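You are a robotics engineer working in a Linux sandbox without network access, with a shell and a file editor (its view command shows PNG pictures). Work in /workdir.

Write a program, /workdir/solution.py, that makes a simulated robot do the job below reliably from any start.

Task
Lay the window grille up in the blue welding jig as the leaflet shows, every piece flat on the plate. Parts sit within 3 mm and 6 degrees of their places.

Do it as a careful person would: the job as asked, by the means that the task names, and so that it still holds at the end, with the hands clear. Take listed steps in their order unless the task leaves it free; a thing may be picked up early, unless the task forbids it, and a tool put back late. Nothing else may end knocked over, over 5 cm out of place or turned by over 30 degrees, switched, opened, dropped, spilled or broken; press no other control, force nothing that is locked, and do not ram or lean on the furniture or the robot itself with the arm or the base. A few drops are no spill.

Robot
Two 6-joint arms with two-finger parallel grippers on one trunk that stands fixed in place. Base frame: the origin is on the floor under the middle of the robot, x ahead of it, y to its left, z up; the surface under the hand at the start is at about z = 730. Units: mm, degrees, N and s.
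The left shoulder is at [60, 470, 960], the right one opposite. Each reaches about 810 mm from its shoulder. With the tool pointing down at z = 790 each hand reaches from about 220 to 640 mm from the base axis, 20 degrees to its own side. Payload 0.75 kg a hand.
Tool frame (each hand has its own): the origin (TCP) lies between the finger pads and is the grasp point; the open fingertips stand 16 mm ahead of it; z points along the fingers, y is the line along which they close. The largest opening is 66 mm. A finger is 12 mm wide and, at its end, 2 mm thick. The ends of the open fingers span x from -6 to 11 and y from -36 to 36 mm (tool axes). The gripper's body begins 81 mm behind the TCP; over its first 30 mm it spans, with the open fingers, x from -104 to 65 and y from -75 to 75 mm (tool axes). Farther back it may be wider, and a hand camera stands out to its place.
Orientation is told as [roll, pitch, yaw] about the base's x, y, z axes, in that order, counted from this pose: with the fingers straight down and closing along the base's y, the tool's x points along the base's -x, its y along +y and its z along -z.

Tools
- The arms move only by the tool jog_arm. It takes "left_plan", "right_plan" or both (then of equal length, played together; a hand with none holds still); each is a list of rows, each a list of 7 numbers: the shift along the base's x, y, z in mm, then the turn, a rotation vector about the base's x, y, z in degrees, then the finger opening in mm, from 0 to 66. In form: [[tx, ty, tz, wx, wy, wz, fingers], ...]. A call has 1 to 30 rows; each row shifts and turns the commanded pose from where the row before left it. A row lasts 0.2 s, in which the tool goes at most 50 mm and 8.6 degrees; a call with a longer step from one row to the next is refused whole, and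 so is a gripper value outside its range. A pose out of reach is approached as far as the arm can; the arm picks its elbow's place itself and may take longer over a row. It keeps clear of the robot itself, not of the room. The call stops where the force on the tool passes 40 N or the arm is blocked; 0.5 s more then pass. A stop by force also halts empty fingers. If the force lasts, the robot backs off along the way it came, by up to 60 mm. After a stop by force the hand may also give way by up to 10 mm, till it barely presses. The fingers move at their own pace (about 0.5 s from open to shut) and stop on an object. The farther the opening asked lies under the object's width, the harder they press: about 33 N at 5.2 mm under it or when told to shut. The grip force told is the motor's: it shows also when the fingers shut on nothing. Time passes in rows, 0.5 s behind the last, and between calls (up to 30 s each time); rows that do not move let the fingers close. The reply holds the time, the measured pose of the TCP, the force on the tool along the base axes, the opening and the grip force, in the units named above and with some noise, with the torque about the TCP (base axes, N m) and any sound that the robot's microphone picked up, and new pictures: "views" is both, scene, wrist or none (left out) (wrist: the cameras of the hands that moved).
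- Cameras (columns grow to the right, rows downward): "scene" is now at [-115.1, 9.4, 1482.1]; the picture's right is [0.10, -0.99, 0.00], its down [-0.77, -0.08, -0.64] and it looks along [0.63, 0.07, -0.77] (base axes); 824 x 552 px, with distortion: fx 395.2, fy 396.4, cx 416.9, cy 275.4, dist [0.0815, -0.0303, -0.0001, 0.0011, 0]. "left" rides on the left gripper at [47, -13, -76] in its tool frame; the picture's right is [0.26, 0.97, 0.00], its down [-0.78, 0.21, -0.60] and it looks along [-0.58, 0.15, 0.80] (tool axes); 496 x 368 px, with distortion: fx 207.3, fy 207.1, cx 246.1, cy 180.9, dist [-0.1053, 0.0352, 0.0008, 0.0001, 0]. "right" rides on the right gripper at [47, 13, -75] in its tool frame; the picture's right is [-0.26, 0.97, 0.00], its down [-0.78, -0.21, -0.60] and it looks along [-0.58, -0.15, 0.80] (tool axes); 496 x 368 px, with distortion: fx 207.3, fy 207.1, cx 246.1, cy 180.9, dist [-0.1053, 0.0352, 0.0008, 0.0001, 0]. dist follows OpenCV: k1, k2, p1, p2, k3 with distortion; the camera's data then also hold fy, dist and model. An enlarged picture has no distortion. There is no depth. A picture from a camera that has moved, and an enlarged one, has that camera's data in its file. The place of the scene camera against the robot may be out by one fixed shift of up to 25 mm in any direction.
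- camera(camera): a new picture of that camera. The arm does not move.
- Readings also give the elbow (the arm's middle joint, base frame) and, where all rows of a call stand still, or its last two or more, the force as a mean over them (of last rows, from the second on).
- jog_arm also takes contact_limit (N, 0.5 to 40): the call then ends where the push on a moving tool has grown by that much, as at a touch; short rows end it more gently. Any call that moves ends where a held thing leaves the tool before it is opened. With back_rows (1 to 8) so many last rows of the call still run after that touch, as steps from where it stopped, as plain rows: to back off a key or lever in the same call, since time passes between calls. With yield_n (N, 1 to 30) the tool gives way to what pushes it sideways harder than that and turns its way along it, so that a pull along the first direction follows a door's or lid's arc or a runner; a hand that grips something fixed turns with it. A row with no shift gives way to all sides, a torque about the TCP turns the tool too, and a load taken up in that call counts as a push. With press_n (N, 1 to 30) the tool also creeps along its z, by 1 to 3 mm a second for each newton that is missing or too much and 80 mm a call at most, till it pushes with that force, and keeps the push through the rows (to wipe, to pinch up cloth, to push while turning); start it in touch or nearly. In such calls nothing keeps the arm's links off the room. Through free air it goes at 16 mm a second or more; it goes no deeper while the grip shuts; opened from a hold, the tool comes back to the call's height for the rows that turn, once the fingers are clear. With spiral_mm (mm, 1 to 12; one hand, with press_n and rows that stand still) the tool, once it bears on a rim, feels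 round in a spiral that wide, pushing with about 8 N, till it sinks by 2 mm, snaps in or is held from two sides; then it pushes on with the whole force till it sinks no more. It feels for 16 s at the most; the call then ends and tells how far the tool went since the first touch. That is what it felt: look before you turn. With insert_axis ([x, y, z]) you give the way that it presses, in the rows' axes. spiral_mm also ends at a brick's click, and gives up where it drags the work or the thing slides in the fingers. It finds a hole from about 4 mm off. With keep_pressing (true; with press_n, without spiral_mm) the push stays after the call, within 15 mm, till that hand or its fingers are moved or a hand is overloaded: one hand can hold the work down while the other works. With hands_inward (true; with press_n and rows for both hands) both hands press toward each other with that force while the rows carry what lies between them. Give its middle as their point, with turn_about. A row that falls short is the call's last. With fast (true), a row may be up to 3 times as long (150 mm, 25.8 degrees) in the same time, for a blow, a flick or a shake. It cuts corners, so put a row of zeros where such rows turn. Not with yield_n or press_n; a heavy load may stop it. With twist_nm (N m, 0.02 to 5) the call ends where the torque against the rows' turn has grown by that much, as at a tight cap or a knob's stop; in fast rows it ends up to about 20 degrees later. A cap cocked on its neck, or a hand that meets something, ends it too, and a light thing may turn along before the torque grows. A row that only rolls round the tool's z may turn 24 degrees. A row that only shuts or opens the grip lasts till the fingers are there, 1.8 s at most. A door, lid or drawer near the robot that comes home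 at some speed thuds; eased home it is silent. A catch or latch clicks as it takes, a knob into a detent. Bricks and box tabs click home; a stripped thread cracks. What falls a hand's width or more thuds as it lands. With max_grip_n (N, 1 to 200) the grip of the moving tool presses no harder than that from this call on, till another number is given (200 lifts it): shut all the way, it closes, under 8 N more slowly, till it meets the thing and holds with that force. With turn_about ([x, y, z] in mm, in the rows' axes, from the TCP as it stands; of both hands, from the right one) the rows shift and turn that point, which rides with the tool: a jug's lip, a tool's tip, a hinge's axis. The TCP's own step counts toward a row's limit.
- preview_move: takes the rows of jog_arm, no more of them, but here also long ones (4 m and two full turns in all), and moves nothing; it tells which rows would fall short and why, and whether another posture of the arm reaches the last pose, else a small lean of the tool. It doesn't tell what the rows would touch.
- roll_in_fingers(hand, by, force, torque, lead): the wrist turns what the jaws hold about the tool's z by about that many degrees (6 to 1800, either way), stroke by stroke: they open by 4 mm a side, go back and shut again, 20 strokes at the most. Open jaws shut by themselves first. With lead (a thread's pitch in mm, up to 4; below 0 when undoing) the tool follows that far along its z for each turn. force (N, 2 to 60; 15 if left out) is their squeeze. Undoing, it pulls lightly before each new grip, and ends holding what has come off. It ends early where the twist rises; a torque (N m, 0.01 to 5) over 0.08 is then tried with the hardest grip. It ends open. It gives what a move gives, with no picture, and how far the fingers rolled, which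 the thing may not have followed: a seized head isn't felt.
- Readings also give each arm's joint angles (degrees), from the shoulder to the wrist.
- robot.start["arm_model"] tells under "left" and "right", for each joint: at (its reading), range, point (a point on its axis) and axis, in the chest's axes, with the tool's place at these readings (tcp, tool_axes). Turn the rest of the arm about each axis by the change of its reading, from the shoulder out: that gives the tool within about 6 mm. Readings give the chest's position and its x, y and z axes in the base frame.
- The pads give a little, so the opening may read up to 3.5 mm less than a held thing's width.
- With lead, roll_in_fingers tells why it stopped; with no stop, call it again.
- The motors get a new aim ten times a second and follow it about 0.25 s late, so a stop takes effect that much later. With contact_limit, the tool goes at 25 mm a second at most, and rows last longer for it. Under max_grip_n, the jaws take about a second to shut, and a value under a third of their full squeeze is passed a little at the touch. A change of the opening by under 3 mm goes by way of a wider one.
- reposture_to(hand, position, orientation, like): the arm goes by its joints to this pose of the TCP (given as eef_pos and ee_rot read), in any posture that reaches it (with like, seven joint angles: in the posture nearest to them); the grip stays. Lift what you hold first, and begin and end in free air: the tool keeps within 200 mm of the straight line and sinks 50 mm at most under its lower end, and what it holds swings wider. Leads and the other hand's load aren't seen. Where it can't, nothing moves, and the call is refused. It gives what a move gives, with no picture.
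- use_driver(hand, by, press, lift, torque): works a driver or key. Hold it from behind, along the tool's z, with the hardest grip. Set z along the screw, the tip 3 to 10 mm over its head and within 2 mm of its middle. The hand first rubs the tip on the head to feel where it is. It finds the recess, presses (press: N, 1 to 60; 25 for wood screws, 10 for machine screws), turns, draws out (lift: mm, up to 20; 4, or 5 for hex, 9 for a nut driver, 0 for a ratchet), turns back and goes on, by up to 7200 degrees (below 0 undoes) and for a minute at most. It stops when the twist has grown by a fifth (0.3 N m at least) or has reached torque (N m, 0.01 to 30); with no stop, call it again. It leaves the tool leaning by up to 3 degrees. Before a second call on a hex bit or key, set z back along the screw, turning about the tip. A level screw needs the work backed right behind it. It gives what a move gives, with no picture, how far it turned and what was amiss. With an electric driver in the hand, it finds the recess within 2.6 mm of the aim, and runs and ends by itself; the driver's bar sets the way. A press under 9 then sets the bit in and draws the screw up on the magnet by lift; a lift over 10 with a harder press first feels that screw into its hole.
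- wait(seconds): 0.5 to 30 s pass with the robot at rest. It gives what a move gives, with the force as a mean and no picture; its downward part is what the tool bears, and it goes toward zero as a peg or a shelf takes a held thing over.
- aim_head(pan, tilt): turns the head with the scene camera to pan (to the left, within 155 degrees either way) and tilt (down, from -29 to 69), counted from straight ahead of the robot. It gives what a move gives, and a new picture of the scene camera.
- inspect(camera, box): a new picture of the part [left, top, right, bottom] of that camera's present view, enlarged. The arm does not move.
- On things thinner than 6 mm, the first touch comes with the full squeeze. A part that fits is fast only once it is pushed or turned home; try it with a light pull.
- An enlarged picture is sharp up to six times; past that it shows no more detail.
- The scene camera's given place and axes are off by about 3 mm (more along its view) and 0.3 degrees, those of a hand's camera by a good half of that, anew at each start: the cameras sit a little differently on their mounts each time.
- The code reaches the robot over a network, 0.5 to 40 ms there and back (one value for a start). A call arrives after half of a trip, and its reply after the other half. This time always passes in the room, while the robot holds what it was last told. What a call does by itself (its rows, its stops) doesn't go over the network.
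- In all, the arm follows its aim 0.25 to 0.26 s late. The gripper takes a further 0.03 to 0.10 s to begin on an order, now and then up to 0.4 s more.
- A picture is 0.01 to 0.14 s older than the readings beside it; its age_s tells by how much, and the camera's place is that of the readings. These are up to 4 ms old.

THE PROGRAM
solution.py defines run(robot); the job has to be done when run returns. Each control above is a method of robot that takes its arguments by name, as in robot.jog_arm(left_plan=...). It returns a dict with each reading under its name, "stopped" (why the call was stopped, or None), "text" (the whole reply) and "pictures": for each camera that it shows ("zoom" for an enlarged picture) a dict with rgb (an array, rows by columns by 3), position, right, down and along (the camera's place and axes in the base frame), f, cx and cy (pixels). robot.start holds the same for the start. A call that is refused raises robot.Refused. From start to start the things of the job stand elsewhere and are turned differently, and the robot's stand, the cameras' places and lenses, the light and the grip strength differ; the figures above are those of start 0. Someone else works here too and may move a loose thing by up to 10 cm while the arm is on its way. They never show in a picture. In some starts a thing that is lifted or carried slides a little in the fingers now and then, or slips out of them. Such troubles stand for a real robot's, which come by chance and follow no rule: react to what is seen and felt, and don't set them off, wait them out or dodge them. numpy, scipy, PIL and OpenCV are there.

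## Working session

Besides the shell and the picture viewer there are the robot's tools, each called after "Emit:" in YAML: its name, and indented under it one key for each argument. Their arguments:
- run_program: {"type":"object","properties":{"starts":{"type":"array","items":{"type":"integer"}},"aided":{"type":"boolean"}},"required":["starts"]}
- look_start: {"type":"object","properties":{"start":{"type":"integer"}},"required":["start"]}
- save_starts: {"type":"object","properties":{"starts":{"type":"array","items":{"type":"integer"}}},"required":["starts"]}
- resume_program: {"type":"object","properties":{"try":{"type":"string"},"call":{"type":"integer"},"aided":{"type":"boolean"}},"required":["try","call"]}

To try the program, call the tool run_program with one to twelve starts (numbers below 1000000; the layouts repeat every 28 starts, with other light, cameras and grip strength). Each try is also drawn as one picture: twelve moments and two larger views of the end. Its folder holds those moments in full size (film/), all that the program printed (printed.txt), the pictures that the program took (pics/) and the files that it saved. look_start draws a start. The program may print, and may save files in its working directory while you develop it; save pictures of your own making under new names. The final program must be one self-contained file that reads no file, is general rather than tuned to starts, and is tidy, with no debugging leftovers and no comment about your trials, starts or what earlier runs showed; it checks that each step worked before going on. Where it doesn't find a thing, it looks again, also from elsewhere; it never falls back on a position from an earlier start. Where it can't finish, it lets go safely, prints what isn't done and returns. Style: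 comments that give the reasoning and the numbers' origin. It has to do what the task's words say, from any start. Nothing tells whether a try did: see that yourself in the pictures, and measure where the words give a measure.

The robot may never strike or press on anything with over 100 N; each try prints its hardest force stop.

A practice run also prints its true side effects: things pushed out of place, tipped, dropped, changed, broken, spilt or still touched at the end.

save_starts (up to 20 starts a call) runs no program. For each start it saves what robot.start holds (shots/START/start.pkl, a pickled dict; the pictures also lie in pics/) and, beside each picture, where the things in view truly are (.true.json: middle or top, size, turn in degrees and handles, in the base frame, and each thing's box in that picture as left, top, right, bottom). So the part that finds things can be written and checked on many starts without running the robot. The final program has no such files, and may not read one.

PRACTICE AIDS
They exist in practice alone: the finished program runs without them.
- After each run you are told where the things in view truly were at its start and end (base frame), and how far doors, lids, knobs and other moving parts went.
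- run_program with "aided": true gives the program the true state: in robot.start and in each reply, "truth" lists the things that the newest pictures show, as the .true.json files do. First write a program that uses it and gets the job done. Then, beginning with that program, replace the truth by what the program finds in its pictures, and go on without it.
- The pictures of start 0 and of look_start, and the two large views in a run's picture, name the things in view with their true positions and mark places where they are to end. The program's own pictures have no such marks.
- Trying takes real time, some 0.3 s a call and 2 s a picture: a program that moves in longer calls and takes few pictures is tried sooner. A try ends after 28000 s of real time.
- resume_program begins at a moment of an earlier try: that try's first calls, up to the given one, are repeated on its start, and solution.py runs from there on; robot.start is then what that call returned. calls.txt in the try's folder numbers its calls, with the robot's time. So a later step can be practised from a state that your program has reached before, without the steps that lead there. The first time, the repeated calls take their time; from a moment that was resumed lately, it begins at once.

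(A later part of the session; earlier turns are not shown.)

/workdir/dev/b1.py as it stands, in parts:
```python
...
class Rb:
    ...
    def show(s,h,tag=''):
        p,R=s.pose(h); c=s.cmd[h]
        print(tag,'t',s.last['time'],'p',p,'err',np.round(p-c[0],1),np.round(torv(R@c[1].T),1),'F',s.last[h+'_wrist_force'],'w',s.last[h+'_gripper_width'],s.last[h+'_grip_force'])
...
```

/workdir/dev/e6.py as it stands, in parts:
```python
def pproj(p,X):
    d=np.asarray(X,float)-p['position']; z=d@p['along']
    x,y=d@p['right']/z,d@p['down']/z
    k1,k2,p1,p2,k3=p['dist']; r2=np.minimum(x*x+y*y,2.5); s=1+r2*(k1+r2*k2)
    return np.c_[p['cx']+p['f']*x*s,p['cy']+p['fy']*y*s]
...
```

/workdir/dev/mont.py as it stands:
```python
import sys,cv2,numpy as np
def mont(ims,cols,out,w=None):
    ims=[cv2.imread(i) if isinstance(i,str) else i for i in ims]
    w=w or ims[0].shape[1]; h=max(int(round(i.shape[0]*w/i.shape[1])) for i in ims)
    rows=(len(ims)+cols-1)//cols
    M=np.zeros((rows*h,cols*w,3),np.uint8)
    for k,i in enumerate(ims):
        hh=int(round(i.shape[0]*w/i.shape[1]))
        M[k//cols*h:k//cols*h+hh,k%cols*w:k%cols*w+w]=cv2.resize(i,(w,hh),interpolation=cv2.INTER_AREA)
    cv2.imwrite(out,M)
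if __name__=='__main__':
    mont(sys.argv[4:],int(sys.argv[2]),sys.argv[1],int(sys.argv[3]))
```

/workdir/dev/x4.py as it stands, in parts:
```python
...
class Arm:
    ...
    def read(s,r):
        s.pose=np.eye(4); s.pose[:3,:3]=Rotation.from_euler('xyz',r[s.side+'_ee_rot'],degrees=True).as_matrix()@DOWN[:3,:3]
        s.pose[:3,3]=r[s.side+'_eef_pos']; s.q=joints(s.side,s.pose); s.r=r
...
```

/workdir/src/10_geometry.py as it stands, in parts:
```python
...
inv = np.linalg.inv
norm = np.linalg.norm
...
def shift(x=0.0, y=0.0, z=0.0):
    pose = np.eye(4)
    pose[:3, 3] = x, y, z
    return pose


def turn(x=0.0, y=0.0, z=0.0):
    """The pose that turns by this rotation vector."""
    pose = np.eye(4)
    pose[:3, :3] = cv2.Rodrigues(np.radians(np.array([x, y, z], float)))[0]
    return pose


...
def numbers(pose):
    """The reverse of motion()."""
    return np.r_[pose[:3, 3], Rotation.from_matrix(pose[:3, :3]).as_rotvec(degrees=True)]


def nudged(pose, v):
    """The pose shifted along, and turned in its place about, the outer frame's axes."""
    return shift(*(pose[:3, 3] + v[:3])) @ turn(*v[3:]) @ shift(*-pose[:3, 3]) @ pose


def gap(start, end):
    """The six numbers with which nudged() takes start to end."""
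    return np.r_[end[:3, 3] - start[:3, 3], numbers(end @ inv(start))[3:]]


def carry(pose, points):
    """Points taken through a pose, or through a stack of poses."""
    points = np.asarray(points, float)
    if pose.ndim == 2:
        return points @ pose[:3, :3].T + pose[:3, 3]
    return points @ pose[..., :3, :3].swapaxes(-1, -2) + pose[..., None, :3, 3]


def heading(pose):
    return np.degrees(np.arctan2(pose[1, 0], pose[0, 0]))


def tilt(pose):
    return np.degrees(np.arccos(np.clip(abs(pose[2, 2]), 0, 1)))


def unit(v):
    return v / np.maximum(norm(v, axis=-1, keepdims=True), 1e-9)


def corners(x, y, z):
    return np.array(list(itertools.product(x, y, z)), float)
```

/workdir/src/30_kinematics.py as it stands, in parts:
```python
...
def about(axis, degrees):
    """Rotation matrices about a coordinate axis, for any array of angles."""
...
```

View /tmp/m.png

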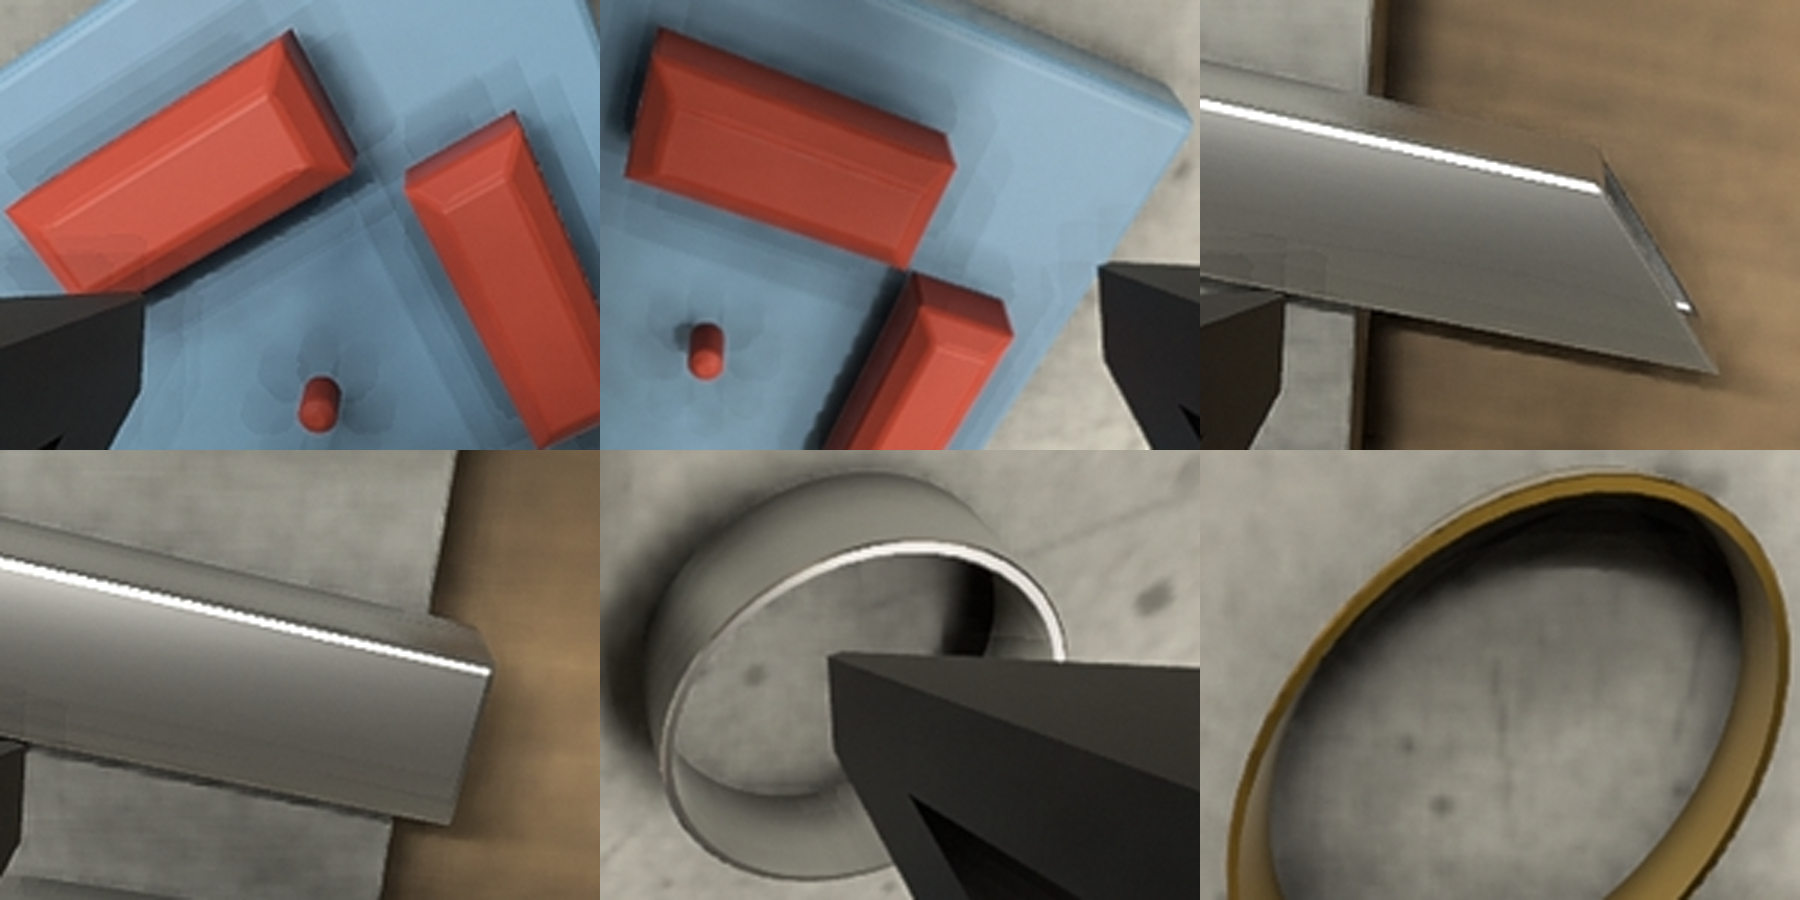

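```bash
cd /workdir
cat > src/20_shapes.py <<'E'


# ----------------------------------------------------------------------------------------------
# Shapes. The sizes were measured in enlarged pictures of the parts, the jig and the gripper.
# ----------------------------------------------------------------------------------------------

class Shape:
    """A rigid thing: convex solids that hide what lies behind them, and edges that may show.

    An edge is its two ends and the normals of the two faces that meet in it.
    """

    def __init__(self, solids, edges=None):
        hulls = [ConvexHull(points) for points in solids]
        self.solids = [hull.points[hull.vertices] for hull in hulls]
        self.points = np.concatenate(self.solids)
        self.radius = norm(self.points, axis=1).max()
        faces = [np.unique(hull.equations.round(5), axis=0) for hull in hulls]
        most = max(map(len, faces))
        self.planes = np.array([np.resize(face, (most, 4)) for face in faces])
        if edges is None:
            edges = [[*hull.points[np.delete(hull.simplices[i], k)], *hull.equations[[i, j], :3]]
                     for hull in hulls for i, others in enumerate(hull.neighbors)
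                     for k, j in enumerate(others) if i < j]
        edges = np.array(edges, float)
        bend = (edges[:, 2] * edges[:, 3]).sum(1)
        self.edges = edges[bend < 0.9999]
        self.sharp = bend[bend < 0.9999] < 0.6       # a milder bend shows only as an outline

    def hides(self, points, eye, margin):
        """Which points (in the shape's own frame) cannot be seen from the eye."""
        rays = unit(eye - points)
        near = np.flatnonzero(norm(np.cross(points, rays), axis=1) < self.radius + 2)
        hidden = np.zeros(len(points), bool)
        at_point = np.moveaxis(self.planes[..., :3] @ points[near].T, -1, 0) + self.planes[..., 3] - margin
        at_eye = self.planes[..., :3] @ eye + self.planes[..., 3] - margin
        cross = at_point / (at_point - at_eye + 1e-12)
        enter = np.where(at_point > 0, np.where(at_eye > 0, 2, cross), 0).max(-1)
        leave = np.where(at_eye > 0, cross, 1).min(-1)
        hidden[near] = (enter < leave).any(-1)
        return hidden


def tube_shape(length, mitred):
    """Along x; a mitred tube has its long side at +y. Rounded corners make it look 0.3 mm slimmer."""
    half, back = 9.85, 19.7 * mitred
    return Shape([np.r_[corners((-length / 2, length / 2), [half], (-half, half)),
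                        corners((back - length / 2, length / 2 - back), [-half], (-half, half))]])


def ring_shape(outer, inner):
    """A strip 20 mm high between two anticlockwise outlines."""
    up, solids, edges = np.array([0, 0, 1.0]), [], []
    loops = [np.c_[outline, np.zeros(len(outline))] for outline in (outer, inner)]
    for i in range(len(outer)):
        solids.append([loop[k] + up * z for loop in loops for k in (i - 1, i) for z in (-10, 10)])
        for loop, out in zip(loops, (1, -1)):
            before, a, b = loop[i - 2], loop[i - 1], loop[i]
            wall = out * unit(np.cross(b - a, up))
            edges += [[a + up * z, b + up * z, wall, np.sign(z) * up] for z in (-10, 10)]
            edges.append([a - up * 10, a + up * 10, wall, out * unit(np.cross(a - before, up))])
    return Shape(solids, edges)


def ellipse(a, b, count=40):
    angles = np.arange(count) * 2 * np.pi / count
    return np.c_[a * np.cos(angles), b * np.sin(angles)]


def square(half):
    return np.array([[1, 1], [-1, 1], [-1, -1], [1, -1]]) * half


def box_shape(x, y, z):
    return Shape([corners(x, y, z)])


def pin_shape(radius, height):
    rings = [(1, 0), (1, height - radius), (0.8, height - 0.4 * radius), (0.35, height - 0.06 * radius)]
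    return Shape([np.concatenate([np.c_[ellipse(radius * k, radius * k, 10), np.full(10, z)]
                                  for k, z in rings])])


class Kind:
    """A sort of part. Its frame is in its middle, with z up when it lies as it has to."""

    def __init__(self, name, count, shape, width, spins, rolls=(0, 180)):
        self.name, self.count, self.shape, self.width = name, count, shape, width
        self.is_tube = width == 20
        self.is_mitred = self.is_tube and len(spins) == 1
        self.is_round = len(spins) > 4
        self.spins = np.array([turn(z=angle) for angle in spins])
        self.flips = np.array([turn(y=angle) if self.is_mitred else turn(x=angle) for angle in rolls])
        self.body = [(shape, np.eye(4))]

    def upright(self, pose):
        """Of the poses that look the same, the one whose z points up the most."""
        alike = pose @ self.flips
        return alike[np.argmax(alike[:, 2, 2])]


LONG = Kind("long mitred tube", 2, tube_shape(237.7, True), 20, [0])
SHORT = Kind("short mitred tube", 2, tube_shape(196.7, True), 20, [0])
BAR = Kind("square-cut tube", 2, tube_shape(157, False), 20, [0, 180], (0, 90, 180, 270))
SQUARE = Kind("brass square", 2, ring_shape(square(19), square(17)), 38, [0, 90, 180, 270])
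HOOP = Kind("round hoop", 4, ring_shape(ellipse(26, 26), ellipse(24, 24)), 52, range(0, 360, 15))
OVAL = Kind("brass oval", 2, ring_shape(ellipse(39, 26), ellipse(37, 24)), 52, [0, 180])
KINDS = [LONG, SHORT, BAR, SQUARE, HOOP, OVAL]           # in the order of the leaflet's steps

# The jig's frame is in the middle of the plate's top, with x along its long side. Plate and job
# board are each 12 mm thick; the board's frame is in the middle of its top.
SLAB = 12.0
SIGNS = list(itertools.product((-1, 1), (-1, 1)))
PLATE = Shape([np.r_[corners((-145, 145), (-125, 125), (-SLAB, -1)),
                     corners((-144.2, 144.2), (-124.2, 124.2), [0])]])
BLOCK = Shape([np.r_[corners((-18, 18), (-7, 7), (0, 8)), corners((-14, 14), (-3, 3), [12])]])
STOP_PIN, SQUARE_PIN = pin_shape(2.5, 8.5), pin_shape(2.0, 7.3)
BLOCK_PLACES = ([shift(i * 98.2, j * 107.05) for i, j in SIGNS]
                + [shift(i * 127.4, j * 77.9) @ turn(z=90) for i, j in SIGNS])
JIG = ([(PLATE, np.eye(4))] + [(BLOCK, place) for place in BLOCK_PLACES]
       + [(STOP_PIN, shift(i * x, j * 76.4)) for i, j in SIGNS for x in (23.6, 49.5, 96.75)]
       + [(SQUARE_PIN, shift(i * 73.1, j * 18.57)) for i, j in SIGNS])
BOARD_HALF = np.array([430.0, 200.0])
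BOARD = [(box_shape((-430, 430), (-200, 200), (-SLAB, 0)), np.eye(4))]

# One finger in the tool's frame, with y counted outward from its gripping face: a pointed blade
# on a thick root. Each row is a section: its z, then its span in x and in y.
FINGER_SECTIONS = [(16, 0, 8.5, 0, 2), (13.5, -0.5, 9, 0, 3), (-38, -15, 18.5, 5, 19), (-60, -21, 20, 7, 24.5),
                   (-42, 15, 24, 6, 24.5), (-50, -18, 29, 6, 24.5), (-81, -21, 21, 7, 25)]
FINGERS = {side: Shape([np.concatenate([corners((x0, x1), (side * y0, side * y1), [z])
                                        for z, x0, x1, y0, y1 in sections])
                        for sections in (FINGER_SECTIONS[:2], FINGER_SECTIONS[1:4], FINGER_SECTIONS[3:])])
           for side in (-1, 1)}
TIP = np.array([4.0, 0.0, 16.0])                          # midway between the fingertips
# The rest of the hand: the fingers' rail, the bracket at -x, the camera at +x and the wrist.
PALM = Shape([corners((-32, 32), (-75, 75), (-115, -81)), corners((-104, 0), (-28, 28), (-150, -81)),
              corners((32, 65), (-26, 26), (-100, -68)), corners((-38, 38), (-38, 38), (-235, -115))])
LINK = box_shape((-30, 330), (-38, 38), (-38, 38))


def placed(body, pose):
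    """A body (a list of shapes with their poses) moved as a whole."""
    return [(shape, pose @ place) for shape, place in body]


def finger_body(opening):
    return [(FINGERS[side], shift(y=side * opening / 2)) for side in (-1, 1)]
E
cat > src/40_vision.py <<'E'


# ----------------------------------------------------------------------------------------------
# Seeing. Light and colour differ from day to day and the steel mirrors what is round it, so things
# are known by their edges: a model's edges are laid over the picture and moved till they match.
# ----------------------------------------------------------------------------------------------

RANDOM = np.random.default_rng(0)
BINS = 8                     # edge directions that the coarse search tells apart
FAINT = 0.028                # step in log brightness per pixel that counts as half an edge


class View:
    """An undistorted picture, its camera's pose, and what stands in the way in it."""

    def __init__(self, picture, pose, cover=()):
        self.rgb, self.f = picture["rgb"], picture["f"]
        self.centre = np.array([picture["cx"], picture["cy"]])
        self.size = np.array(self.rgb.shape[1::-1])
        self.pose, self.cover = pose, list(cover)
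        # Steps in brightness and in two colour differences; the logarithm makes them
        # independent of how strong and how tinted the light is.
        log = cv2.GaussianBlur(np.log(self.rgb.astype(np.float32) + 14), (0, 0), 0.7)
        mixed = cv2.transform(log, np.array([[0.33, 0.34, 0.33], [0.9, -0.9, 0], [0.4, 0.4, -0.8]]))
        gx, gy = (cv2.Scharr(mixed, -1, *order, scale=1 / 32) for order in ((1, 0), (0, 1)))
        self.tensor = np.dstack([(gx * gx).sum(-1), (gx * gy).sum(-1), (gy * gy).sum(-1)])
        self.thin, self.maps = None, {}

    def pixels(self, points):
        local = carry(inv(self.pose), points)
        return local[..., :2] / np.maximum(local[..., 2:], 1) * self.f + self.centre

    def at_height(self, pixels, z):
        """Where the rays of these pixels meet the height z."""
        rays = np.c_[(pixels - self.centre) / self.f, np.ones(len(pixels))] @ self.pose[:3, :3].T
        return self.pose[:3, 3] + rays * ((z - self.pose[2, 3]) / np.minimum(rays[:, 2], -0.05))[:, None]

    def ridges(self):
        """Edges thinned to one pixel: their strength from 0 to 1, and the angle of their normals."""
        if self.thin is None:
            xx, xy, yy = cv2.split(cv2.GaussianBlur(self.tensor, (0, 0), 0.6))
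            step = np.sqrt(np.hypot(xx - yy, 2 * xy))
            xx, xy, yy = cv2.split(cv2.GaussianBlur(self.tensor, (0, 0), 1.3))
            angle = np.arctan2(2 * xy, xx - yy) / 2
            grid = np.indices(step.shape, np.float32)
            beside = [cv2.remap(step, grid[1] + k * np.cos(angle), grid[0] + k * np.sin(angle), cv2.INTER_LINEAR)
                      for k in (-1, 1)]
            self.thin = (step >= np.maximum(*beside)) * step ** 2 / (step ** 2 + FAINT ** 2), angle
        return self.thin

    def nearness(self, blur):
        """For each direction, a map of how near a strong edge is; it fades by e over blur pixels."""
        if blur not in self.maps:
            strength, angle = self.ridges()
            layers, cross = [], cv2.getStructuringElement(cv2.MORPH_CROSS, (3, 3))
            for k in range(BINS):
                layer = (255 * strength * np.clip(3.6 * np.cos(2 * angle - 2 * np.pi * k / BINS) - 2.2, 0, 1))
                layer = layer.astype(np.uint8)
                for i in range(int(2.5 * blur)):
                    wider = cv2.dilate(layer, cross if i % 2 else None)
                    layer = np.maximum(layer, cv2.convertScaleAbs(wider, alpha=np.exp(-1 / blur)))
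                layers.append(layer)
            self.maps[blur] = np.array(layers)
        return self.maps[blur]

    def marks(self, body, pose, spacing):
        """Points on those edges of the body that this view shows, with the edges' directions."""
        eye = carry(inv(pose), self.pose[:3, 3])
        starts, runs = [], []
        for shape, place in body:
            a, b, first, second = np.moveaxis(shape.edges @ place[:3, :3].T, 1, 0)
            sight = unit(eye - place[:3, 3] - a)
            first, second = (first * sight).sum(1) > 0, (second * sight).sum(1) > 0
            shows = np.where(shape.sharp, first | second, first != second)
            starts.append(a[shows] + place[:3, 3])
            runs.append((b - a)[shows])
        starts, runs = np.concatenate(starts), np.concatenate(runs)
        # Marks are spread evenly along the edges as the eye sees them, so an edge seen end on has few.
        lengths = norm(np.cross(runs, unit(eye - starts - runs / 2)), axis=1)
        ends = np.cumsum(lengths)
        along = np.arange(spacing / 2, ends[-1], spacing)
        edge = np.searchsorted(ends, along)
        points = starts[edge] + runs[edge] * ((ends[edge] - along) / lengths[edge])[:, None]
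        pixels = self.pixels(carry(pose, points))
        seen = np.flatnonzero(((pixels > 4) & (pixels < self.size - 5)).all(1))
        for things, margin in ((placed(self.cover, inv(pose)), 0.7), (body, -0.12)):
            for shape, place in things:
                back = inv(place)
                seen = seen[~shape.hides(carry(back, points[seen]), carry(back, eye), margin)]
        return points[seen], unit(runs[edge[seen]])

    def match(self, points, tangents, poses, blur):
        """For each of a stack of poses, the sum of how near its marks come to like edges."""
        local = (inv(self.pose) @ poses).astype(np.float32)
        turned = local[:, :3, :3].swapaxes(1, 2)
        x, y, z = np.moveaxis(points.astype(np.float32) @ turned + local[:, None, :3, 3], -1, 0)
        dx, dy, dz = np.moveaxis(tangents.astype(np.float32) @ turned, -1, 0)
        direction = np.rint(np.arctan2(dx * z - x * dz, y * dz - dy * z) * (BINS / np.pi)).astype(int) % BINS
        scale = self.f / np.maximum(z, 1)
        column = np.clip(x * scale + self.centre[0] + 0.5, 0, self.size[0] - 1).astype(int)
        row = np.clip(y * scale + self.centre[1] + 0.5, 0, self.size[1] - 1).astype(int)
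        return self.nearness(blur)[direction, row, column].sum(1) / 255

    def offsets(self, points, tangents, pose, reach):
        """How far, in mm across each mark, the likeliest edge lies, and how strong it is.

        Also gives how the marks move across themselves with the pose, and a pixel's size there.
        """
        world, tangents = carry(pose, points), tangents @ pose[:3, :3].T
        sight = world - self.pose[:3, 3]
        across = unit(np.cross(sight, tangents))
        pixels = self.pixels(world)
        run = unit(self.pixels(world + 0.1 * tangents) - pixels)
        normal = np.c_[-run[:, 1], run[:, 0]]
        pixel = 0.1 / ((self.pixels(world + 0.1 * across) - pixels) * normal).sum(1)
        width = np.maximum(reach / abs(pixel), 1.0)[:, None]
        steps = np.arange(-np.ceil(4 * width.max()) - 1, np.ceil(4 * width.max()) + 2) / 2
        profile = 0
        for side in (-1.5, 0, 1.5):
            grid = (pixels + side * run)[:, None] + normal[:, None] * steps[:, None]
            profile = profile + cv2.remap(self.tensor, grid.astype(np.float32), None, cv2.INTER_LINEAR) / 3
        xx, xy, yy = np.moveaxis(profile, -1, 0)
        nx, ny = normal[:, :1], normal[:, 1:]
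        step = np.sqrt(np.maximum((xx - yy) * (nx * nx - ny * ny) + 4 * xy * nx * ny, 0))
        step = ndimage.gaussian_filter1d(step, 1.0, axis=1)
        before, here, after = step[:, :-2], step[:, 1:-1], step[:, 2:]
        strength = (here >= before) * (here > after) * here ** 2 / (here ** 2 + FAINT ** 2)
        best = np.argmax(strength * np.exp(-0.5 * (steps[1:-1] / width) ** 2), axis=1)
        before, here, after, strength = (v[np.arange(len(best)), best] for v in (before, here, after, strength))
        found = steps[1:-1][best] + np.clip((after - before) / (2 * here - before - after + 1e-9), -1, 1) / 4
        lever = np.radians(np.cross(world - pose[:3, 3], across))
        return found * pixel, strength, np.c_[across, lever], abs(pixel)


def spread(shifts, turns, frame=None):
    """How uncertain a pose is, in mm and degrees along the axes of frame (else the world's)."""
    axes = np.eye(3) if frame is None else frame[:3, :3]
    return np.kron(np.eye(2), axes) * np.r_[np.broadcast_to(shifts, 3), np.broadcast_to(turns, 3)]


def scattered(pose, changes):
    """nudged() for many rows of six numbers at once."""
    poses = np.tile(pose, (len(changes), 1, 1))
    poses[:, :3, :3] = Rotation.from_rotvec(changes[:, 3:], degrees=True).as_matrix() @ pose[:3, :3]
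    poses[:, :3, 3] += changes[:, :3]
    return poses


class Fit:
    """A body's pose as the views show it, starting from a guess that is uncertain by doubt.

    support is the share of its visible edges that lie on edges of the pictures (of each picture:
    supports), seen their length in mm, and covariance what is left of the doubt.
    """

    def __init__(self, body, guess, doubt, views, search=True):
        self.body, self.guess, self.doubt, self.views = body, guess, doubt, views
        self.spacing = np.clip(max(shape.radius for shape, _ in body) / 18, 1.5, 2.5)
        self.settle(self.search() if search else np.zeros(6))

    def search(self):
        """Tries thousands of poses at random, in ever closer swarms round the best so far."""
        marks = [view.marks(self.body, self.guess, self.spacing) for view in self.views]
        picks = [RANDOM.permutation(len(points))[:140] for points, _ in marks]
        total = sum(map(len, picks))
        best = np.zeros((1, 6))
        if total < 8:
            return best[0]
        stray = norm(np.r_[self.doubt[:3].ravel(), np.radians(self.doubt[3:].ravel()) * 40]) / 2
        for scale, count in ((1.0, 2500), (0.45, 1200), (0.22, 700), (0.1, 500)):
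            tries = best[RANDOM.integers(len(best), size=count)] + scale * RANDOM.normal(size=(count, 6))
            tries = np.r_[best, tries]
            poses = scattered(self.guess, tries @ self.doubt.T)
            score = -0.004 * (tries ** 2).sum(1)
            for view, (points, tangents), pick in zip(self.views, marks, picks):
                if len(pick):
                    pixel = norm(carry(self.guess, points).mean(0) - view.pose[:3, 3]) / view.f
                    blur = min((2, 5, 12), key=lambda b: abs(np.log(b * pixel / (0.55 * scale * stray))))
                    score += view.match(points[pick], tangents[pick], poses, blur) / total
            best = tries[np.argsort(-score)[:count // 60]]
        return best[0]

    def settle(self, state):
        """Weighted least squares on the nearest edges, with an ever shorter reach."""
        for i, reach in enumerate((1.2, 0.8, 0.55, 0.4, 0.3)):
            pose = nudged(self.guess, self.doubt @ state)
            if i % 2 == 0:
                marks = [view.marks(self.body, pose, self.spacing) for view in self.views]
            normal, pull, hits = np.eye(6), -state, []
            for view, (points, tangents) in zip(self.views, marks):
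                if len(points) == 0:
                    hits.append(np.zeros(0))
                    continue
                offset, strength, slope, pixel = view.offsets(points, tangents, pose, reach)
                error = np.hypot(0.2, 0.4 * pixel)
                hit = strength / (1 + (offset / np.maximum(1.3 * reach, 2 * error)) ** 4)
                # Errors go together over some 15 mm of an edge, so so much counts as one reading.
                slope = slope @ self.doubt
                weighted = slope.T * hit * self.spacing / 15 / error ** 2
                normal, pull = normal + weighted @ slope, pull + weighted @ offset
                hits.append(hit)
            state = state + np.linalg.solve(normal, pull)
        self.pose = nudged(self.guess, self.doubt @ state)
        self.covariance = self.doubt @ inv(normal) @ self.doubt.T
        self.supports = [hit.sum() / max(len(hit), 1) for hit in hits]
        hits = np.concatenate(hits)
        self.seen, self.support = len(hits) * self.spacing, hits.sum() / max(len(hits), 1)
        self.surprise = norm(state)

    def error(self, direction):
        """The standard deviation of the position along a direction."""
        return np.sqrt(direction @ self.covariance[:3, :3] @ direction)


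def given_pose(picture):
    """The camera's pose as the picture tells it."""
    pose = shift(*picture["position"])
    pose[:3, :3] = Rotation.from_matrix(np.array([picture[k] for k in ("right", "down", "along")]).T).as_matrix()
    return pose


def stitched(pictures):
    """Enlargements from one camera pose, joined into one wide picture."""
    f = np.mean([p["f"] for p in pictures])
    spans = np.array([(np.array([[0, 0], p["rgb"].shape[1::-1]]) - [p["cx"], p["cy"]]) * f / p["f"] for p in pictures])
    low = spans[:, 0].min(0)
    size = tuple((spans[:, 1].max(0) - low).astype(int))
    total, weights = 0, 0
    for p, span in zip(pictures, spans):
        warp = np.c_[np.eye(2) * f / p["f"], span[0] - low]
        rows, columns = (np.minimum(np.arange(n) + 1, n - np.arange(n)) for n in p["rgb"].shape[:2])
        weight = cv2.warpAffine(np.minimum.outer(rows, columns).astype(np.float32), warp, size)[..., None] + 1e-4
        total = total + weight * cv2.warpAffine(p["rgb"], warp, size, flags=cv2.INTER_CUBIC,
                                                borderMode=cv2.BORDER_REPLICATE)
        weights = weights + weight
    return dict(pictures[0], rgb=(total / weights).astype(np.uint8), f=f, cx=-low[0], cy=-low[1])
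E
cat > src/45_finding.py <<'E'


# ----------------------------------------------------------------------------------------------
# Finding the jig, the board and the parts with no guess to start from.
# ----------------------------------------------------------------------------------------------

LYING = spread((2, 2, 0.3), (0.2, 0.2, 2))            # doubt of a part that lies flat on a known level
LEANING = spread((2.5, 2.5, 2), 4)


def levelled(pose, z):
    return shift(pose[0, 3], pose[1, 3], z) @ turn(z=heading(pose))


def flat_poses(x, y, z, yaw):
    poses = np.tile(np.eye(4), (len(x), 1, 1))
    poses[:, :3, :3] = about(2, yaw)
    poses[:, 0, 3], poses[:, 1, 3], poses[:, 2, 3] = x, y, z
    return poses


def rough_jig(view, z):
    """The jig from its blue plate. Its apparent size tells its height if z is only roughly known."""
    log = cv2.GaussianBlur(np.log(view.rgb.astype(np.float32) + 14), (0, 0), 2)
    blue = log[..., 2] - log[..., 0]
    # Halfway between the bluest hundredth of the picture and its greyer parts, whatever the cast.
    mask = blue > np.percentile(blue, [75, 99]).mean()
    count, labels, stats, _ = cv2.connectedComponentsWithStats(mask.astype(np.uint8))
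    if count < 2:
        return None
    pixels = np.argwhere(labels == 1 + np.argmax(stats[1:, cv2.CC_STAT_AREA]))[:, ::-1]
    outline = cv2.convexHull(pixels.astype(np.float32))[:, 0]
    for _ in range(3):
        (x, y), (a, b), angle = cv2.minAreaRect(view.at_height(outline, z)[:, :2].astype(np.float32))
        # The plate's near face shows below its top and adds some 9 mm.
        z = view.pose[2, 3] - (view.pose[2, 3] - z) * (290 + 250 + 9) / (a + b)
    return shift(x + 4, y, z) @ turn(z=angle + 90 * (b > a))


def guesses(view, body, rest, lying, count, region=None):
    """Likely poses of a body, best first, with their scores.

    Each guess puts a random point of the body's top outline on a random edge pixel, turned to
    run along that edge. lying is how the body is turned over, and rest(poses) lays a stack of
    level poses down on whatever is under them.
    """
    strength, angle = view.ridges()
    rows, columns = np.nonzero(strength > 0.55)
    pixels, angle = np.c_[columns, rows].astype(float), angle[rows, columns]
    if region is not None:
        inside = region(pixels)
        pixels, angle = pixels[inside], angle[inside]
    if len(pixels) == 0:
        return np.zeros((0, 4, 4)), np.zeros(0)
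    pick = RANDOM.integers(len(pixels), size=count)
    pixels, run = pixels[pick], np.c_[-np.sin(angle[pick]), np.cos(angle[pick])]
    edges = body[0][0].edges[:, :2] @ lying[:3, :3].T
    edges = edges[edges[..., 2].min(1) > edges[..., 2].max() - 0.1]
    lengths = norm(edges[:, 1] - edges[:, 0], axis=1)
    edges = edges[RANDOM.choice(len(edges), count, p=lengths / lengths.sum())]
    along = edges[:, 1] - edges[:, 0]
    anchor = edges[:, 0] + along * RANDOM.random((count, 1))
    yaw = 180 * RANDOM.integers(2, size=count) - np.degrees(np.arctan2(along[:, 1], along[:, 0]))
    height, middle = rest(np.eye(4)[None])[0, 2, 3], None
    for _ in range(3):
        spot = view.at_height(pixels, height)
        if middle is None:
            way = view.at_height(pixels + run, height) - spot
            yaw = yaw + np.degrees(np.arctan2(way[:, 1], way[:, 0]))
            middle = spot - (about(2, yaw) @ anchor[..., None])[..., 0]
        else:
            middle = middle + spot - reached
        poses = rest(flat_poses(middle[:, 0], middle[:, 1], 0, yaw))
        reached = carry(poses, anchor[:, None])[:, 0]
        height = reached[:, 2]
    poses = poses @ lying
    # What shows of the body depends on the side it is seen from, so guesses are scored in groups.
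    eye = carry(inv(poses), view.pose[None, :3, 3])[:, 0]
    group = np.rint(unit(eye) * 2.5) @ [1, 7, 49]
    scores = np.zeros(count)
    spacing = max(shape.radius for shape, _ in body) / 8 + 2.5
    for key in np.unique(group):
        members = np.flatnonzero(group == key)
        typical = members[np.argmin(norm(view.pixels(poses[members, :3, 3]) - view.size / 2, axis=1))]
        points, tangents = view.marks(body, poses[typical], spacing)
        if len(points) > 8:
            scores[members] = view.match(points, tangents, poses[members], 5) / len(points)
    order = np.argsort(-scores)
    return poses[order], scores[order]


def distinct(poses, count, apart):
    """The first poses of a stack that lie some way from each other."""
    chosen = []
    while len(poses) and len(chosen) < count:
        chosen.append(poses[0])
        poses = poses[norm(poses[:, :3, 3] - poses[0, :3, 3], axis=1) > apart]
    return chosen


def resting(board, points):
    """Lays level poses of a part down: on the board, on the table, or leaning on the board's edge."""
    foot = points[ConvexHull(points[:, :2]).vertices] * [1, 1, 0]
    foot = foot[::max(1, len(foot) // 12)]

    def rest(poses):
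        local = inv(board) @ poses
        local[:, 2, 3] = 10
        middle = local[:, :2, 3]
        axis = np.argmax(abs(middle) - BOARD_HALF, axis=1)
        out = np.eye(3)[axis] * np.sign(middle[np.arange(len(axis)), axis])[:, None]
        beyond = (carry(local, foot) * out[:, None]).sum(-1) - BOARD_HALF[axis, None]
        on_table = beyond.min(1) > 0
        # Tipped, a part's middle swings outward, so it stays tipped even from 4 mm inside the edge.
        tipped = ~on_table & (beyond.mean(1) > RANDOM.uniform(-4, 0, len(axis))) & (beyond.max(1) > 18)
        angle = tipped * np.arcsin(SLAB / np.maximum(beyond.max(1), 18))
        hinge = np.tile(np.eye(4), (len(axis), 1, 1))
        hinge[:, :3, :3] = Rotation.from_rotvec(np.cross([0, 0, 1], out) * angle[:, None]).as_matrix()
        edge = out * BOARD_HALF[axis, None]
        hinge[:, :3, 3] = edge - (hinge[:, :3, :3] @ edge[..., None])[..., 0]
        local[:, 2, 3] -= SLAB * on_table
        return board @ hinge @ local
    return rest


def overlap(first, first_pose, second, second_pose):
    """Whether two parts would be in each other's room, by more than the errors of seeing."""
    hulls = [cv2.convexHull(carry(pose, kind.shape.points)[:, :2].astype(np.float32))
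             for kind, pose in ((first, first_pose), (second, second_pose))]
    return (abs(first_pose[2, 3] - second_pose[2, 3]) < 15
            and cv2.intersectConvexConvex(*hulls)[0] > 0.22 * min(map(cv2.contourArea, hulls)))


def worth(fit):
    """Edge found counts for a sighting and edge missed against it, so a part beats a piece of itself."""
    return (fit.support - 0.45) * fit.seen


def sightings(view, kind, board, region):
    """Fits of one kind of part wherever it might lie on the board or the table."""
    fits = []
    for lying in [np.eye(4)] + [turn(x=90), turn(x=-90)] * kind.is_mitred:
        rest = resting(board, carry(lying, kind.shape.points))
        poses, scores = guesses(view, kind.body, rest, lying, 25000 if kind.is_round else 60000, region)
        for pose in distinct(poses[scores > 0.45], 14 if kind.is_tube else 10, 14):
            level = abs(pose[2, :3]).max() > 0.9999
            fits.append(Fit(kind.body, pose, LYING if level else LEANING, [view]))
    return fits


def find_parts(view, board, wanted, region):
    """The best set of sightings that do not overlap, with no more of each kind than wanted."""
    options = [(kind, fit) for kind in KINDS if wanted[kind] for fit in sightings(view, kind, board, region)
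               if fit.support > 0.52]
    found = []
    for kind, fit in sorted(options, key=lambda option: -worth(option[1])):
        if (sum(other is kind for other, _ in found) < wanted[kind]
                and not any(overlap(kind, fit.pose, other, seen.pose) for other, seen in found)):
            found.append((kind, fit))
    return found


def find_bench(view, table_z):
    """The jig and the board. Also sets the view's camera level, which its given pose is not quite."""
    guess = rough_jig(view, table_z + 2 * SLAB)
    if guess is None:
        return None
    fits = [Fit(JIG, guess @ turn(z=angle), spread((5, 5, 8), (0.4, 0.4, 1.5)), [view]) for angle in (0, 90)]
    fit = max(fits, key=lambda fit: fit.support)
    if fit.support < 0.5:
        return None
    jig = fit.pose
    poses, _ = guesses(view, BOARD, lambda poses: shift(z=jig[2, 3] - SLAB) @ poses, np.eye(4), 30000)
    board = max((Fit(BOARD, pose, spread((4, 4, 2), (0.3, 0.3, 0.7)), [view]) for pose in distinct(poses, 4, 10)),
                key=lambda fit: fit.support).pose
    for _ in range(2):
        # Jig and board as one body span most of the picture and fix the camera's tilt and height well.
        jig, board = levelled(jig, jig[2, 3]), levelled(board, jig[2, 3] - SLAB)
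        both = Fit(JIG + placed(BOARD, inv(jig) @ board), jig, spread(4, 0.4), [view], search=False).pose
        view.pose = levelled(both, both[2, 3]) @ inv(both) @ view.pose
        board = levelled(levelled(both, 0) @ inv(jig) @ board, both[2, 3] - SLAB)
        flat = spread((2, 2, 0.01), (0.01, 0.01, 0.3))
        jig = Fit(JIG, levelled(both, both[2, 3]), flat, [view], search=False).pose
        board = Fit(BOARD, board, flat, [view], search=False).pose
    return jig, board
E
cat > dev/dbg.py <<'E'
import json,pickle,time,sys,glob,os
np.set_printoptions(suppress=True,precision=2,linewidth=200,floatmode='fixed',sign=' ')
def overlay(view,items,scale=1,im=None):
    if im is None: im=cv2.resize(view.rgb[:,:,::-1],None,fx=scale,fy=scale,interpolation=cv2.INTER_CUBIC)
    for body,pose,col in items:
        p,t=view.marks(body,pose,2.0)
        if len(p)==0: continue
        for u in (view.pixels(carry(pose,p))+.5)*scale-.5: cv2.circle(im,(int(round(u[0]*8)),int(round(u[1]*8))),6,col,-1,cv2.LINE_AA,3)
    return im
def truth(s):
    return json.load(open(f'/workdir/shots/{s%28}/pics/000_scene.true.json'))['things']
E
cat > dev/t1.py <<'E'
for s in map(int,sys.argv[1:]):
    L=pickle.load(open(f'/workdir/runs/009_start{s}/log.pkl','rb'))
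    ps=[r['pictures']['zoom'] for n,k,c,r in L if n=='inspect' and k['camera']=='scene']
    t0=time.time(); P=stitched(ps); v=View(P,given_pose(P))
    jig,board=find_bench(v,730); t1=time.time()
    tr=truth(s); tj=[t for t in tr if t['name']=='welding jig'][0]
    off=jig[:3,3]-tj['centre']
    print(s,'jig',numbers(jig),'off',off,'board',numbers(board),'cam',gap(given_pose(P),v.pose))
    def region(px):
        p=carry(inv(jig),v.at_height(px,jig[2,3])); w=v.at_height(px,jig[2,3])
        return ((abs(p[:,0])>150)|(abs(p[:,1])>130))&(w[:,0]>220)&(w[:,0]<830)&(abs(w[:,1])<640)
    F=find_parts(v,board,{k:k.count for k in KINDS},region); print('time',t1-t0,time.time()-t1,len(F))
    for k,f in F:
        c=[t for t in tr if t['name']==k.name]; t=min(c,key=lambda t:norm(f.pose[:3,3]-off-t['centre']))
        print('  %-18s'%k.name,f.pose[:3,3]-off-t['centre'],'tilt %.0f/%.0f sup %.2f worth %.0f'%(tilt(f.pose),t['tilt'],f.support,worth(f)))
    cv2.imwrite(f'/tmp/o{s}.png',overlay(v,[(JIG,jig,(0,255,0)),(BOARD,board,(255,0,0))]+[(k.body,f.pose,(0,0,255)) for k,f in F]))
E
cat > dev/go.sh <<'E'
#!/bin/bash
# usage: go.sh test.py args : runs a test with all src modules loaded
t=$1; shift; cat /workdir/src/[0-9]*.py /workdir/dev/dbg.py $t > /tmp/_go_$$.py; PYTHONPATH=/workdir/dev python3 /tmp/_go_$$.py "$@"; rm /tmp/_go_$$.py
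E
chmod +x dev/go.sh; dev/go.sh dev/t1.py 0 2 5 8
```

```text
Traceback (most recent call last):
  File "/tmp/_go_2592.py", line 3, in <module>
    import cv2
ModuleNotFoundError: No module named 'cv2'
```

```bash
cd /workdir; echo $PYTHONPATH; sed -i 's|PYTHONPATH=/workdir/dev|PYTHONPATH=$PYTHONPATH:/workdir/dev|' dev/go.sh; dev/go.sh dev/t1.py 0 2 5 8
```

```text
0 jig [577.36  -0.00 768.60   0.00   0.00  90.16] off [ -0.64 -10.00  14.60] board [  18.60 -831.92  756.60   -0.00   -0.00  -89.87] cam [-2.26 -1.27 -2.20  0.10 -0.18  0.00]
time 1.0481324195861816 6.905225992202759 11
  long mitred tube   [  7.81   9.55 -12.03] tilt 0/0 sup 0.82 worth 259
  long mitred tube   [ 13.92   9.23 -11.98] tilt 0/0 sup 0.78 worth 233
  short mitred tube  [  5.39   2.32 -12.04] tilt 0/0 sup 0.75 worth 179
  short mitred tube  [ 10.05   8.22 -11.97] tilt 0/0 sup 0.73 worth 170
  square-cut tube    [ 11.05   4.70 -12.05] tilt 0/0 sup 0.72 worth 146
  square-cut tube    [-28.15  50.89 -12.03] tilt 0/0 sup 0.71 worth 138
  brass oval         [-1.31 -0.89  0.04] tilt 0/0 sup 0.66 worth 125
  round hoop         [ 0.87 -1.43  0.04] tilt 0/0 sup 0.63 worth 73
  round hoop         [ 14.34  -7.89 -11.91] tilt 0/0 sup 0.58 worth 52
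  brass square       [  7.02  -0.38 -11.96] tilt 0/0 sup 0.53 worth 34
  brass square       [223.47 129.12 -11.98] tilt 0/0 sup 0.58 worth 17
2 jig [571.35   7.89 768.81  -0.00  -0.00  89.94] off [-6.65 -2.11 14.81] board [ 1222.69    12.98   756.81     0.00     0.00     0.01] cam [-0.99 -2.17 -0.98  0.17 -0.08  0.00]
time 1.6394503116607666 6.545958518981934 13
  long mitred tube   [ 13.95   2.62 -12.03] tilt 90/0 sup 0.79 worth 250
  short mitred tube  [  7.69   7.01 -11.97] tilt 0/0 sup 0.79 worth 208
  short mitred tube  [ 11.16   7.98 -11.92] tilt 0/0 sup 0.77 worth 194
  square-cut tube    [  8.77   4.98 -12.05] tilt 0/0 sup 0.80 worth 185
  square-cut tube    [ 15.08   3.74 -12.00] tilt 0/0 sup 0.70 worth 139
  long mitred tube   [ 114.51 -248.55  -12.03] tilt 0/0 sup 0.63 worth 134
  brass oval         [-1.74  0.52  0.07] tilt 0/0 sup 0.65 worth 114
  round hoop         [-0.92 -1.68  0.06] tilt 0/0 sup 0.66 worth 85
  round hoop         [  6.66  -3.90 -11.87] tilt 0/0 sup 0.57 worth 52
  round hoop         [ 14.19  -6.44 -11.91] tilt 0/0 sup 0.55 worth 42
  round hoop         [  9.78  -5.82 -11.92] tilt 0/0 sup 0.53 worth 35
  brass square       [204.68 179.29  -0.23] tilt 34/0 sup 0.56 worth 28
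  brass oval         [ 216.28  377.32    0.06] tilt 0/0 sup 0.53 worth 5
5 jig [ 572.59    6.18  772.47    0.01    0.01   90.23] off [-5.41 -3.82 18.47] board [1201.99   18.53  760.47   -0.00    0.00 -179.85] cam [ 1.16 -1.94  1.10  0.16  0.09 -0.00]
time 0.9007430076599121 6.671581029891968 13
  long mitred tube   [ 4.10  5.14 -4.50] tilt 3/0 sup 0.84 worth 281
  short mitred tube  [-1.94  0.13 -0.07] tilt 90/90 sup 0.84 worth 243
  long mitred tube   [  38.70 -330.86   -0.01] tilt 0/0 sup 0.72 worth 202
  square-cut tube    [  9.45   8.27 -11.99] tilt 0/0 sup 0.81 worth 191
  short mitred tube  [  9.45   7.55 -11.92] tilt 0/0 sup 0.76 worth 190
  square-cut tube    [128.61 -36.54  -9.01] tilt 0/7 sup 0.70 worth 133
  round hoop         [-0.36 -1.84  0.10] tilt 0/0 sup 0.71 worth 113
  round hoop         [ 1.87 -2.00  0.03] tilt 0/0 sup 0.68 worth 92
  brass oval         [ 13.76  -4.48 -11.88] tilt 0/0 sup 0.57 worth 66
  brass square       [  9.17  -8.54 -11.96] tilt 0/0 sup 0.58 worth 52
  brass oval         [  8.57  -2.28 -11.91] tilt 0/0 sup 0.53 worth 44
  round hoop         [ 16.37  -5.51 -11.97] tilt 0/0 sup 0.55 worth 41
  brass square       [  9.87  -6.50 -11.97] tilt 0/0 sup 0.52 worth 31
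8 jig [563.87  15.34 774.23  -0.00  -0.00 177.88] off [ 0.87 -8.66 20.23] board [  18.19 -449.70  762.23    0.00   -0.00   89.92] cam [ 0.92  0.12  0.89 -0.01  0.07 -0.00]
time 0.9846761226654053 7.471750259399414 11
  long mitred tube   [ 14.84   8.82 -11.93] tilt 0/0 sup 0.80 worth 245
  long mitred tube   [ 13.58  10.00 -12.04] tilt 0/0 sup 0.78 worth 233
  square-cut tube    [-1.43  1.17  0.01] tilt 0/90 sup 0.88 worth 233
  short mitred tube  [  8.42   4.11 -11.93] tilt 0/0 sup 0.77 worth 181
  short mitred tube  [ 11.31   9.99 -11.95] tilt 0/0 sup 0.74 worth 173
  square-cut tube    [ 12.40   6.00 -11.99] tilt 0/0 sup 0.73 worth 147
  round hoop         [-0.72 -1.93  0.00] tilt 0/0 sup 0.68 worth 92
  round hoop         [ 13.54  -8.05 -11.92] tilt 0/0 sup 0.63 worth 72
  round hoop         [ 10.02  -3.81 -11.88] tilt 0/0 sup 0.58 worth 57
  brass square       [ 12.29  -3.76 -12.00] tilt 0/0 sup 0.59 worth 56
  brass oval         [ 11.69  -6.25 -11.98] tilt 0/0 sup 0.54 worth 45
```

```bash
cd /workdir; python3 - <<'E'
import re
p='src/40_vision.py'; s=open(p).read()
s=s.replace("""                layers.append(layer)
""","""                layer[[0, -1]] = layer[:, [0, -1]] = 0            # marks beyond the picture end up here
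                layers.append(layer)
""")
open(p,'w').write(s)
E
dev/go.sh dev/t1.py 0 2 5 8;  python3 dev/mont.py /tmp/m.png 1 2000 /tmp/o5.png /tmp/o8.png
```

```text
0 jig [ 576.14    0.01  769.96    0.02    0.02   90.16] off [-1.86 -9.99 15.96] board [560.15  -0.09 757.97   0.01  -0.01 -89.85] cam [-0.50 -1.47 -0.48  0.12 -0.04  0.00]
time 1.1729025840759277 6.957175970077515 14
  long mitred tube   [-1.56  0.07 -0.04] tilt 0/0 sup 0.81 worth 249
  short mitred tube  [-1.22 -0.12 -0.03] tilt 0/0 sup 0.79 worth 202
  long mitred tube   [  72.89 -250.60  -11.97] tilt 0/0 sup 0.67 worth 163
  short mitred tube  [-0.98  1.21 -0.07] tilt 0/0 sup 0.70 worth 151
  brass oval         [-0.59 -0.79 -0.02] tilt 0/0 sup 0.68 worth 136
  square-cut tube    [-40.29  13.08  -0.01] tilt 0/0 sup 0.69 worth 130
  brass oval         [253.13  60.33  -2.93] tilt 39/0 sup 0.75 worth 126
  square-cut tube    [-0.57  0.65  0.02] tilt 0/0 sup 0.67 worth 116
  round hoop         [ 0.76 -0.43  0.03] tilt 0/0 sup 0.66 worth 85
  round hoop         [-6.68  4.07  7.41] tilt 1/0 sup 0.65 worth 82
  round hoop         [ 0.25 -1.02 -0.02] tilt 0/0 sup 0.63 worth 76
  round hoop         [ 0.34 -0.72  0.87] tilt 25/24 sup 0.63 worth 66
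  brass square       [-0.60 -0.50 -0.06] tilt 0/0 sup 0.58 worth 54
  brass square       [171.17  69.88  -1.45] tilt 40/0 sup 0.54 worth 17
2 jig [ 570.08    7.88  770.33    0.02    0.02   89.94] off [-7.92 -2.12 16.33] board [553.86   7.85 758.34   0.01  -0.01 -90.06] cam [ 1.69 -2.12  1.60  0.17  0.14 -0.00]
time 1.1269781589508057 6.990623950958252 13
  long mitred tube   [ 0.26  0.77 -0.02] tilt 0/0 sup 0.72 worth 197
  long mitred tube   [ 0.30  1.32 -1.65] tilt 9/9 sup 0.73 worth 195
  short mitred tube  [-0.88  0.14 -0.01] tilt 0/0 sup 0.77 worth 193
  short mitred tube  [-0.67  0.46 -0.10] tilt 0/0 sup 0.75 worth 179
  square-cut tube    [-0.58  0.55 -0.12] tilt 0/0 sup 0.78 worth 176
  square-cut tube    [-0.54  0.23  0.04] tilt 0/0 sup 0.72 worth 148
  brass oval         [-0.83  0.50 -0.03] tilt 0/0 sup 0.69 worth 132
  brass oval         [140.34 105.19  -1.74] tilt 39/0 sup 0.72 worth 110
  round hoop         [-0.74  0.01 -0.06] tilt 0/0 sup 0.69 worth 109
  round hoop         [-1.10 -0.76  0.04] tilt 0/0 sup 0.67 worth 91
  round hoop         [-0.80 -0.30 -0.02] tilt 0/0 sup 0.63 worth 75
  round hoop         [  48.35  304.49    2.30] tilt 37/0 sup 0.66 worth 60
  brass square       [-0.71 -1.25  0.02] tilt 0/0 sup 0.53 worth 33
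5 jig [ 572.56    6.19  772.49    0.01    0.01   90.20] off [-5.44 -3.81 18.49] board [ 972.14 -101.40  760.49   -0.00    0.00  -89.89] cam [ 1.39 -2.97  1.31  0.24  0.11 -0.00]
time 1.0132591724395752 6.9341957569122314 13
  long mitred tube   [ 13.63   8.53 -12.03] tilt 0/0 sup 0.79 worth 249
  short mitred tube  [-1.84 -0.10 -0.02] tilt 90/90 sup 0.84 worth 244
  long mitred tube   [  7.52   3.22 -11.97] tilt 0/0 sup 0.76 worth 224
  square-cut tube    [  9.94   8.56 -12.00] tilt 0/0 sup 0.82 worth 192
  short mitred tube  [ 10.02   1.78 -12.00] tilt 90/0 sup 0.76 worth 187
  square-cut tube    [ 141.54 -431.82   -0.02] tilt 0/0 sup 0.67 worth 123
  round hoop         [-0.55 -1.71  0.09] tilt 0/0 sup 0.72 worth 116
  round hoop         [ 1.23 -1.54  0.08] tilt 0/0 sup 0.68 worth 96
  brass oval         [ 12.87  -4.99 -11.90] tilt 0/0 sup 0.60 worth 81
  round hoop         [ 7.18 -2.54 -4.93] tilt 1/0 sup 0.65 worth 79
  brass square       [  8.75  -8.21 -11.96] tilt 0/0 sup 0.58 worth 55
  brass oval         [  8.54  -2.17 -11.94] tilt 0/0 sup 0.54 worth 51
  brass square       [  9.49  -6.23 -11.98] tilt 0/0 sup 0.53 worth 32
8 jig [ 562.08   15.29  776.24    0.02    0.00  177.87] off [-0.92 -8.71 22.24] board [561.08   1.37 764.25   0.01  -0.01 -90.05] cam [ 0.87 -0.04  0.84  0.00  0.07 -0.00]
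time 1.1079654693603516 7.270561456680298 14
  long mitred tube   [ 0.08  0.23  0.05] tilt 0/0 sup 0.80 worth 246
  square-cut tube    [-0.78  0.69 -0.09] tilt 0/90 sup 0.87 worth 229
  long mitred tube   [ 0.17  0.55 -0.07] tilt 0/0 sup 0.76 worth 223
  short mitred tube  [ 0.02  0.60 -0.03] tilt 0/0 sup 0.77 worth 186
  short mitred tube  [ 309.97 -355.08  -11.98] tilt 0/0 sup 0.79 worth 158
  square-cut tube    [ 0.46  0.70 -0.02] tilt 0/0 sup 0.71 worth 138
  brass oval         [-0.73 -0.37  0.02] tilt 0/0 sup 0.70 worth 128
  brass oval         [-1.05 -0.31  0.71] tilt 14/14 sup 0.66 worth 124
  round hoop         [-0.56 -0.19 -0.00] tilt 0/0 sup 0.72 worth 114
  brass square       [-1.90  0.23  1.09] tilt 24/23 sup 0.70 worth 111
  round hoop         [-1.06 -0.52  0.03] tilt 0/0 sup 0.69 worth 96
  round hoop         [-0.57 -0.52  0.02] tilt 0/0 sup 0.69 worth 95
  round hoop         [-0.91 -1.11  0.03] tilt 23/23 sup 0.63 worth 66
  brass square       [-0.32 -0.25 -0.02] tilt 0/0 sup 0.58 worth 52
```

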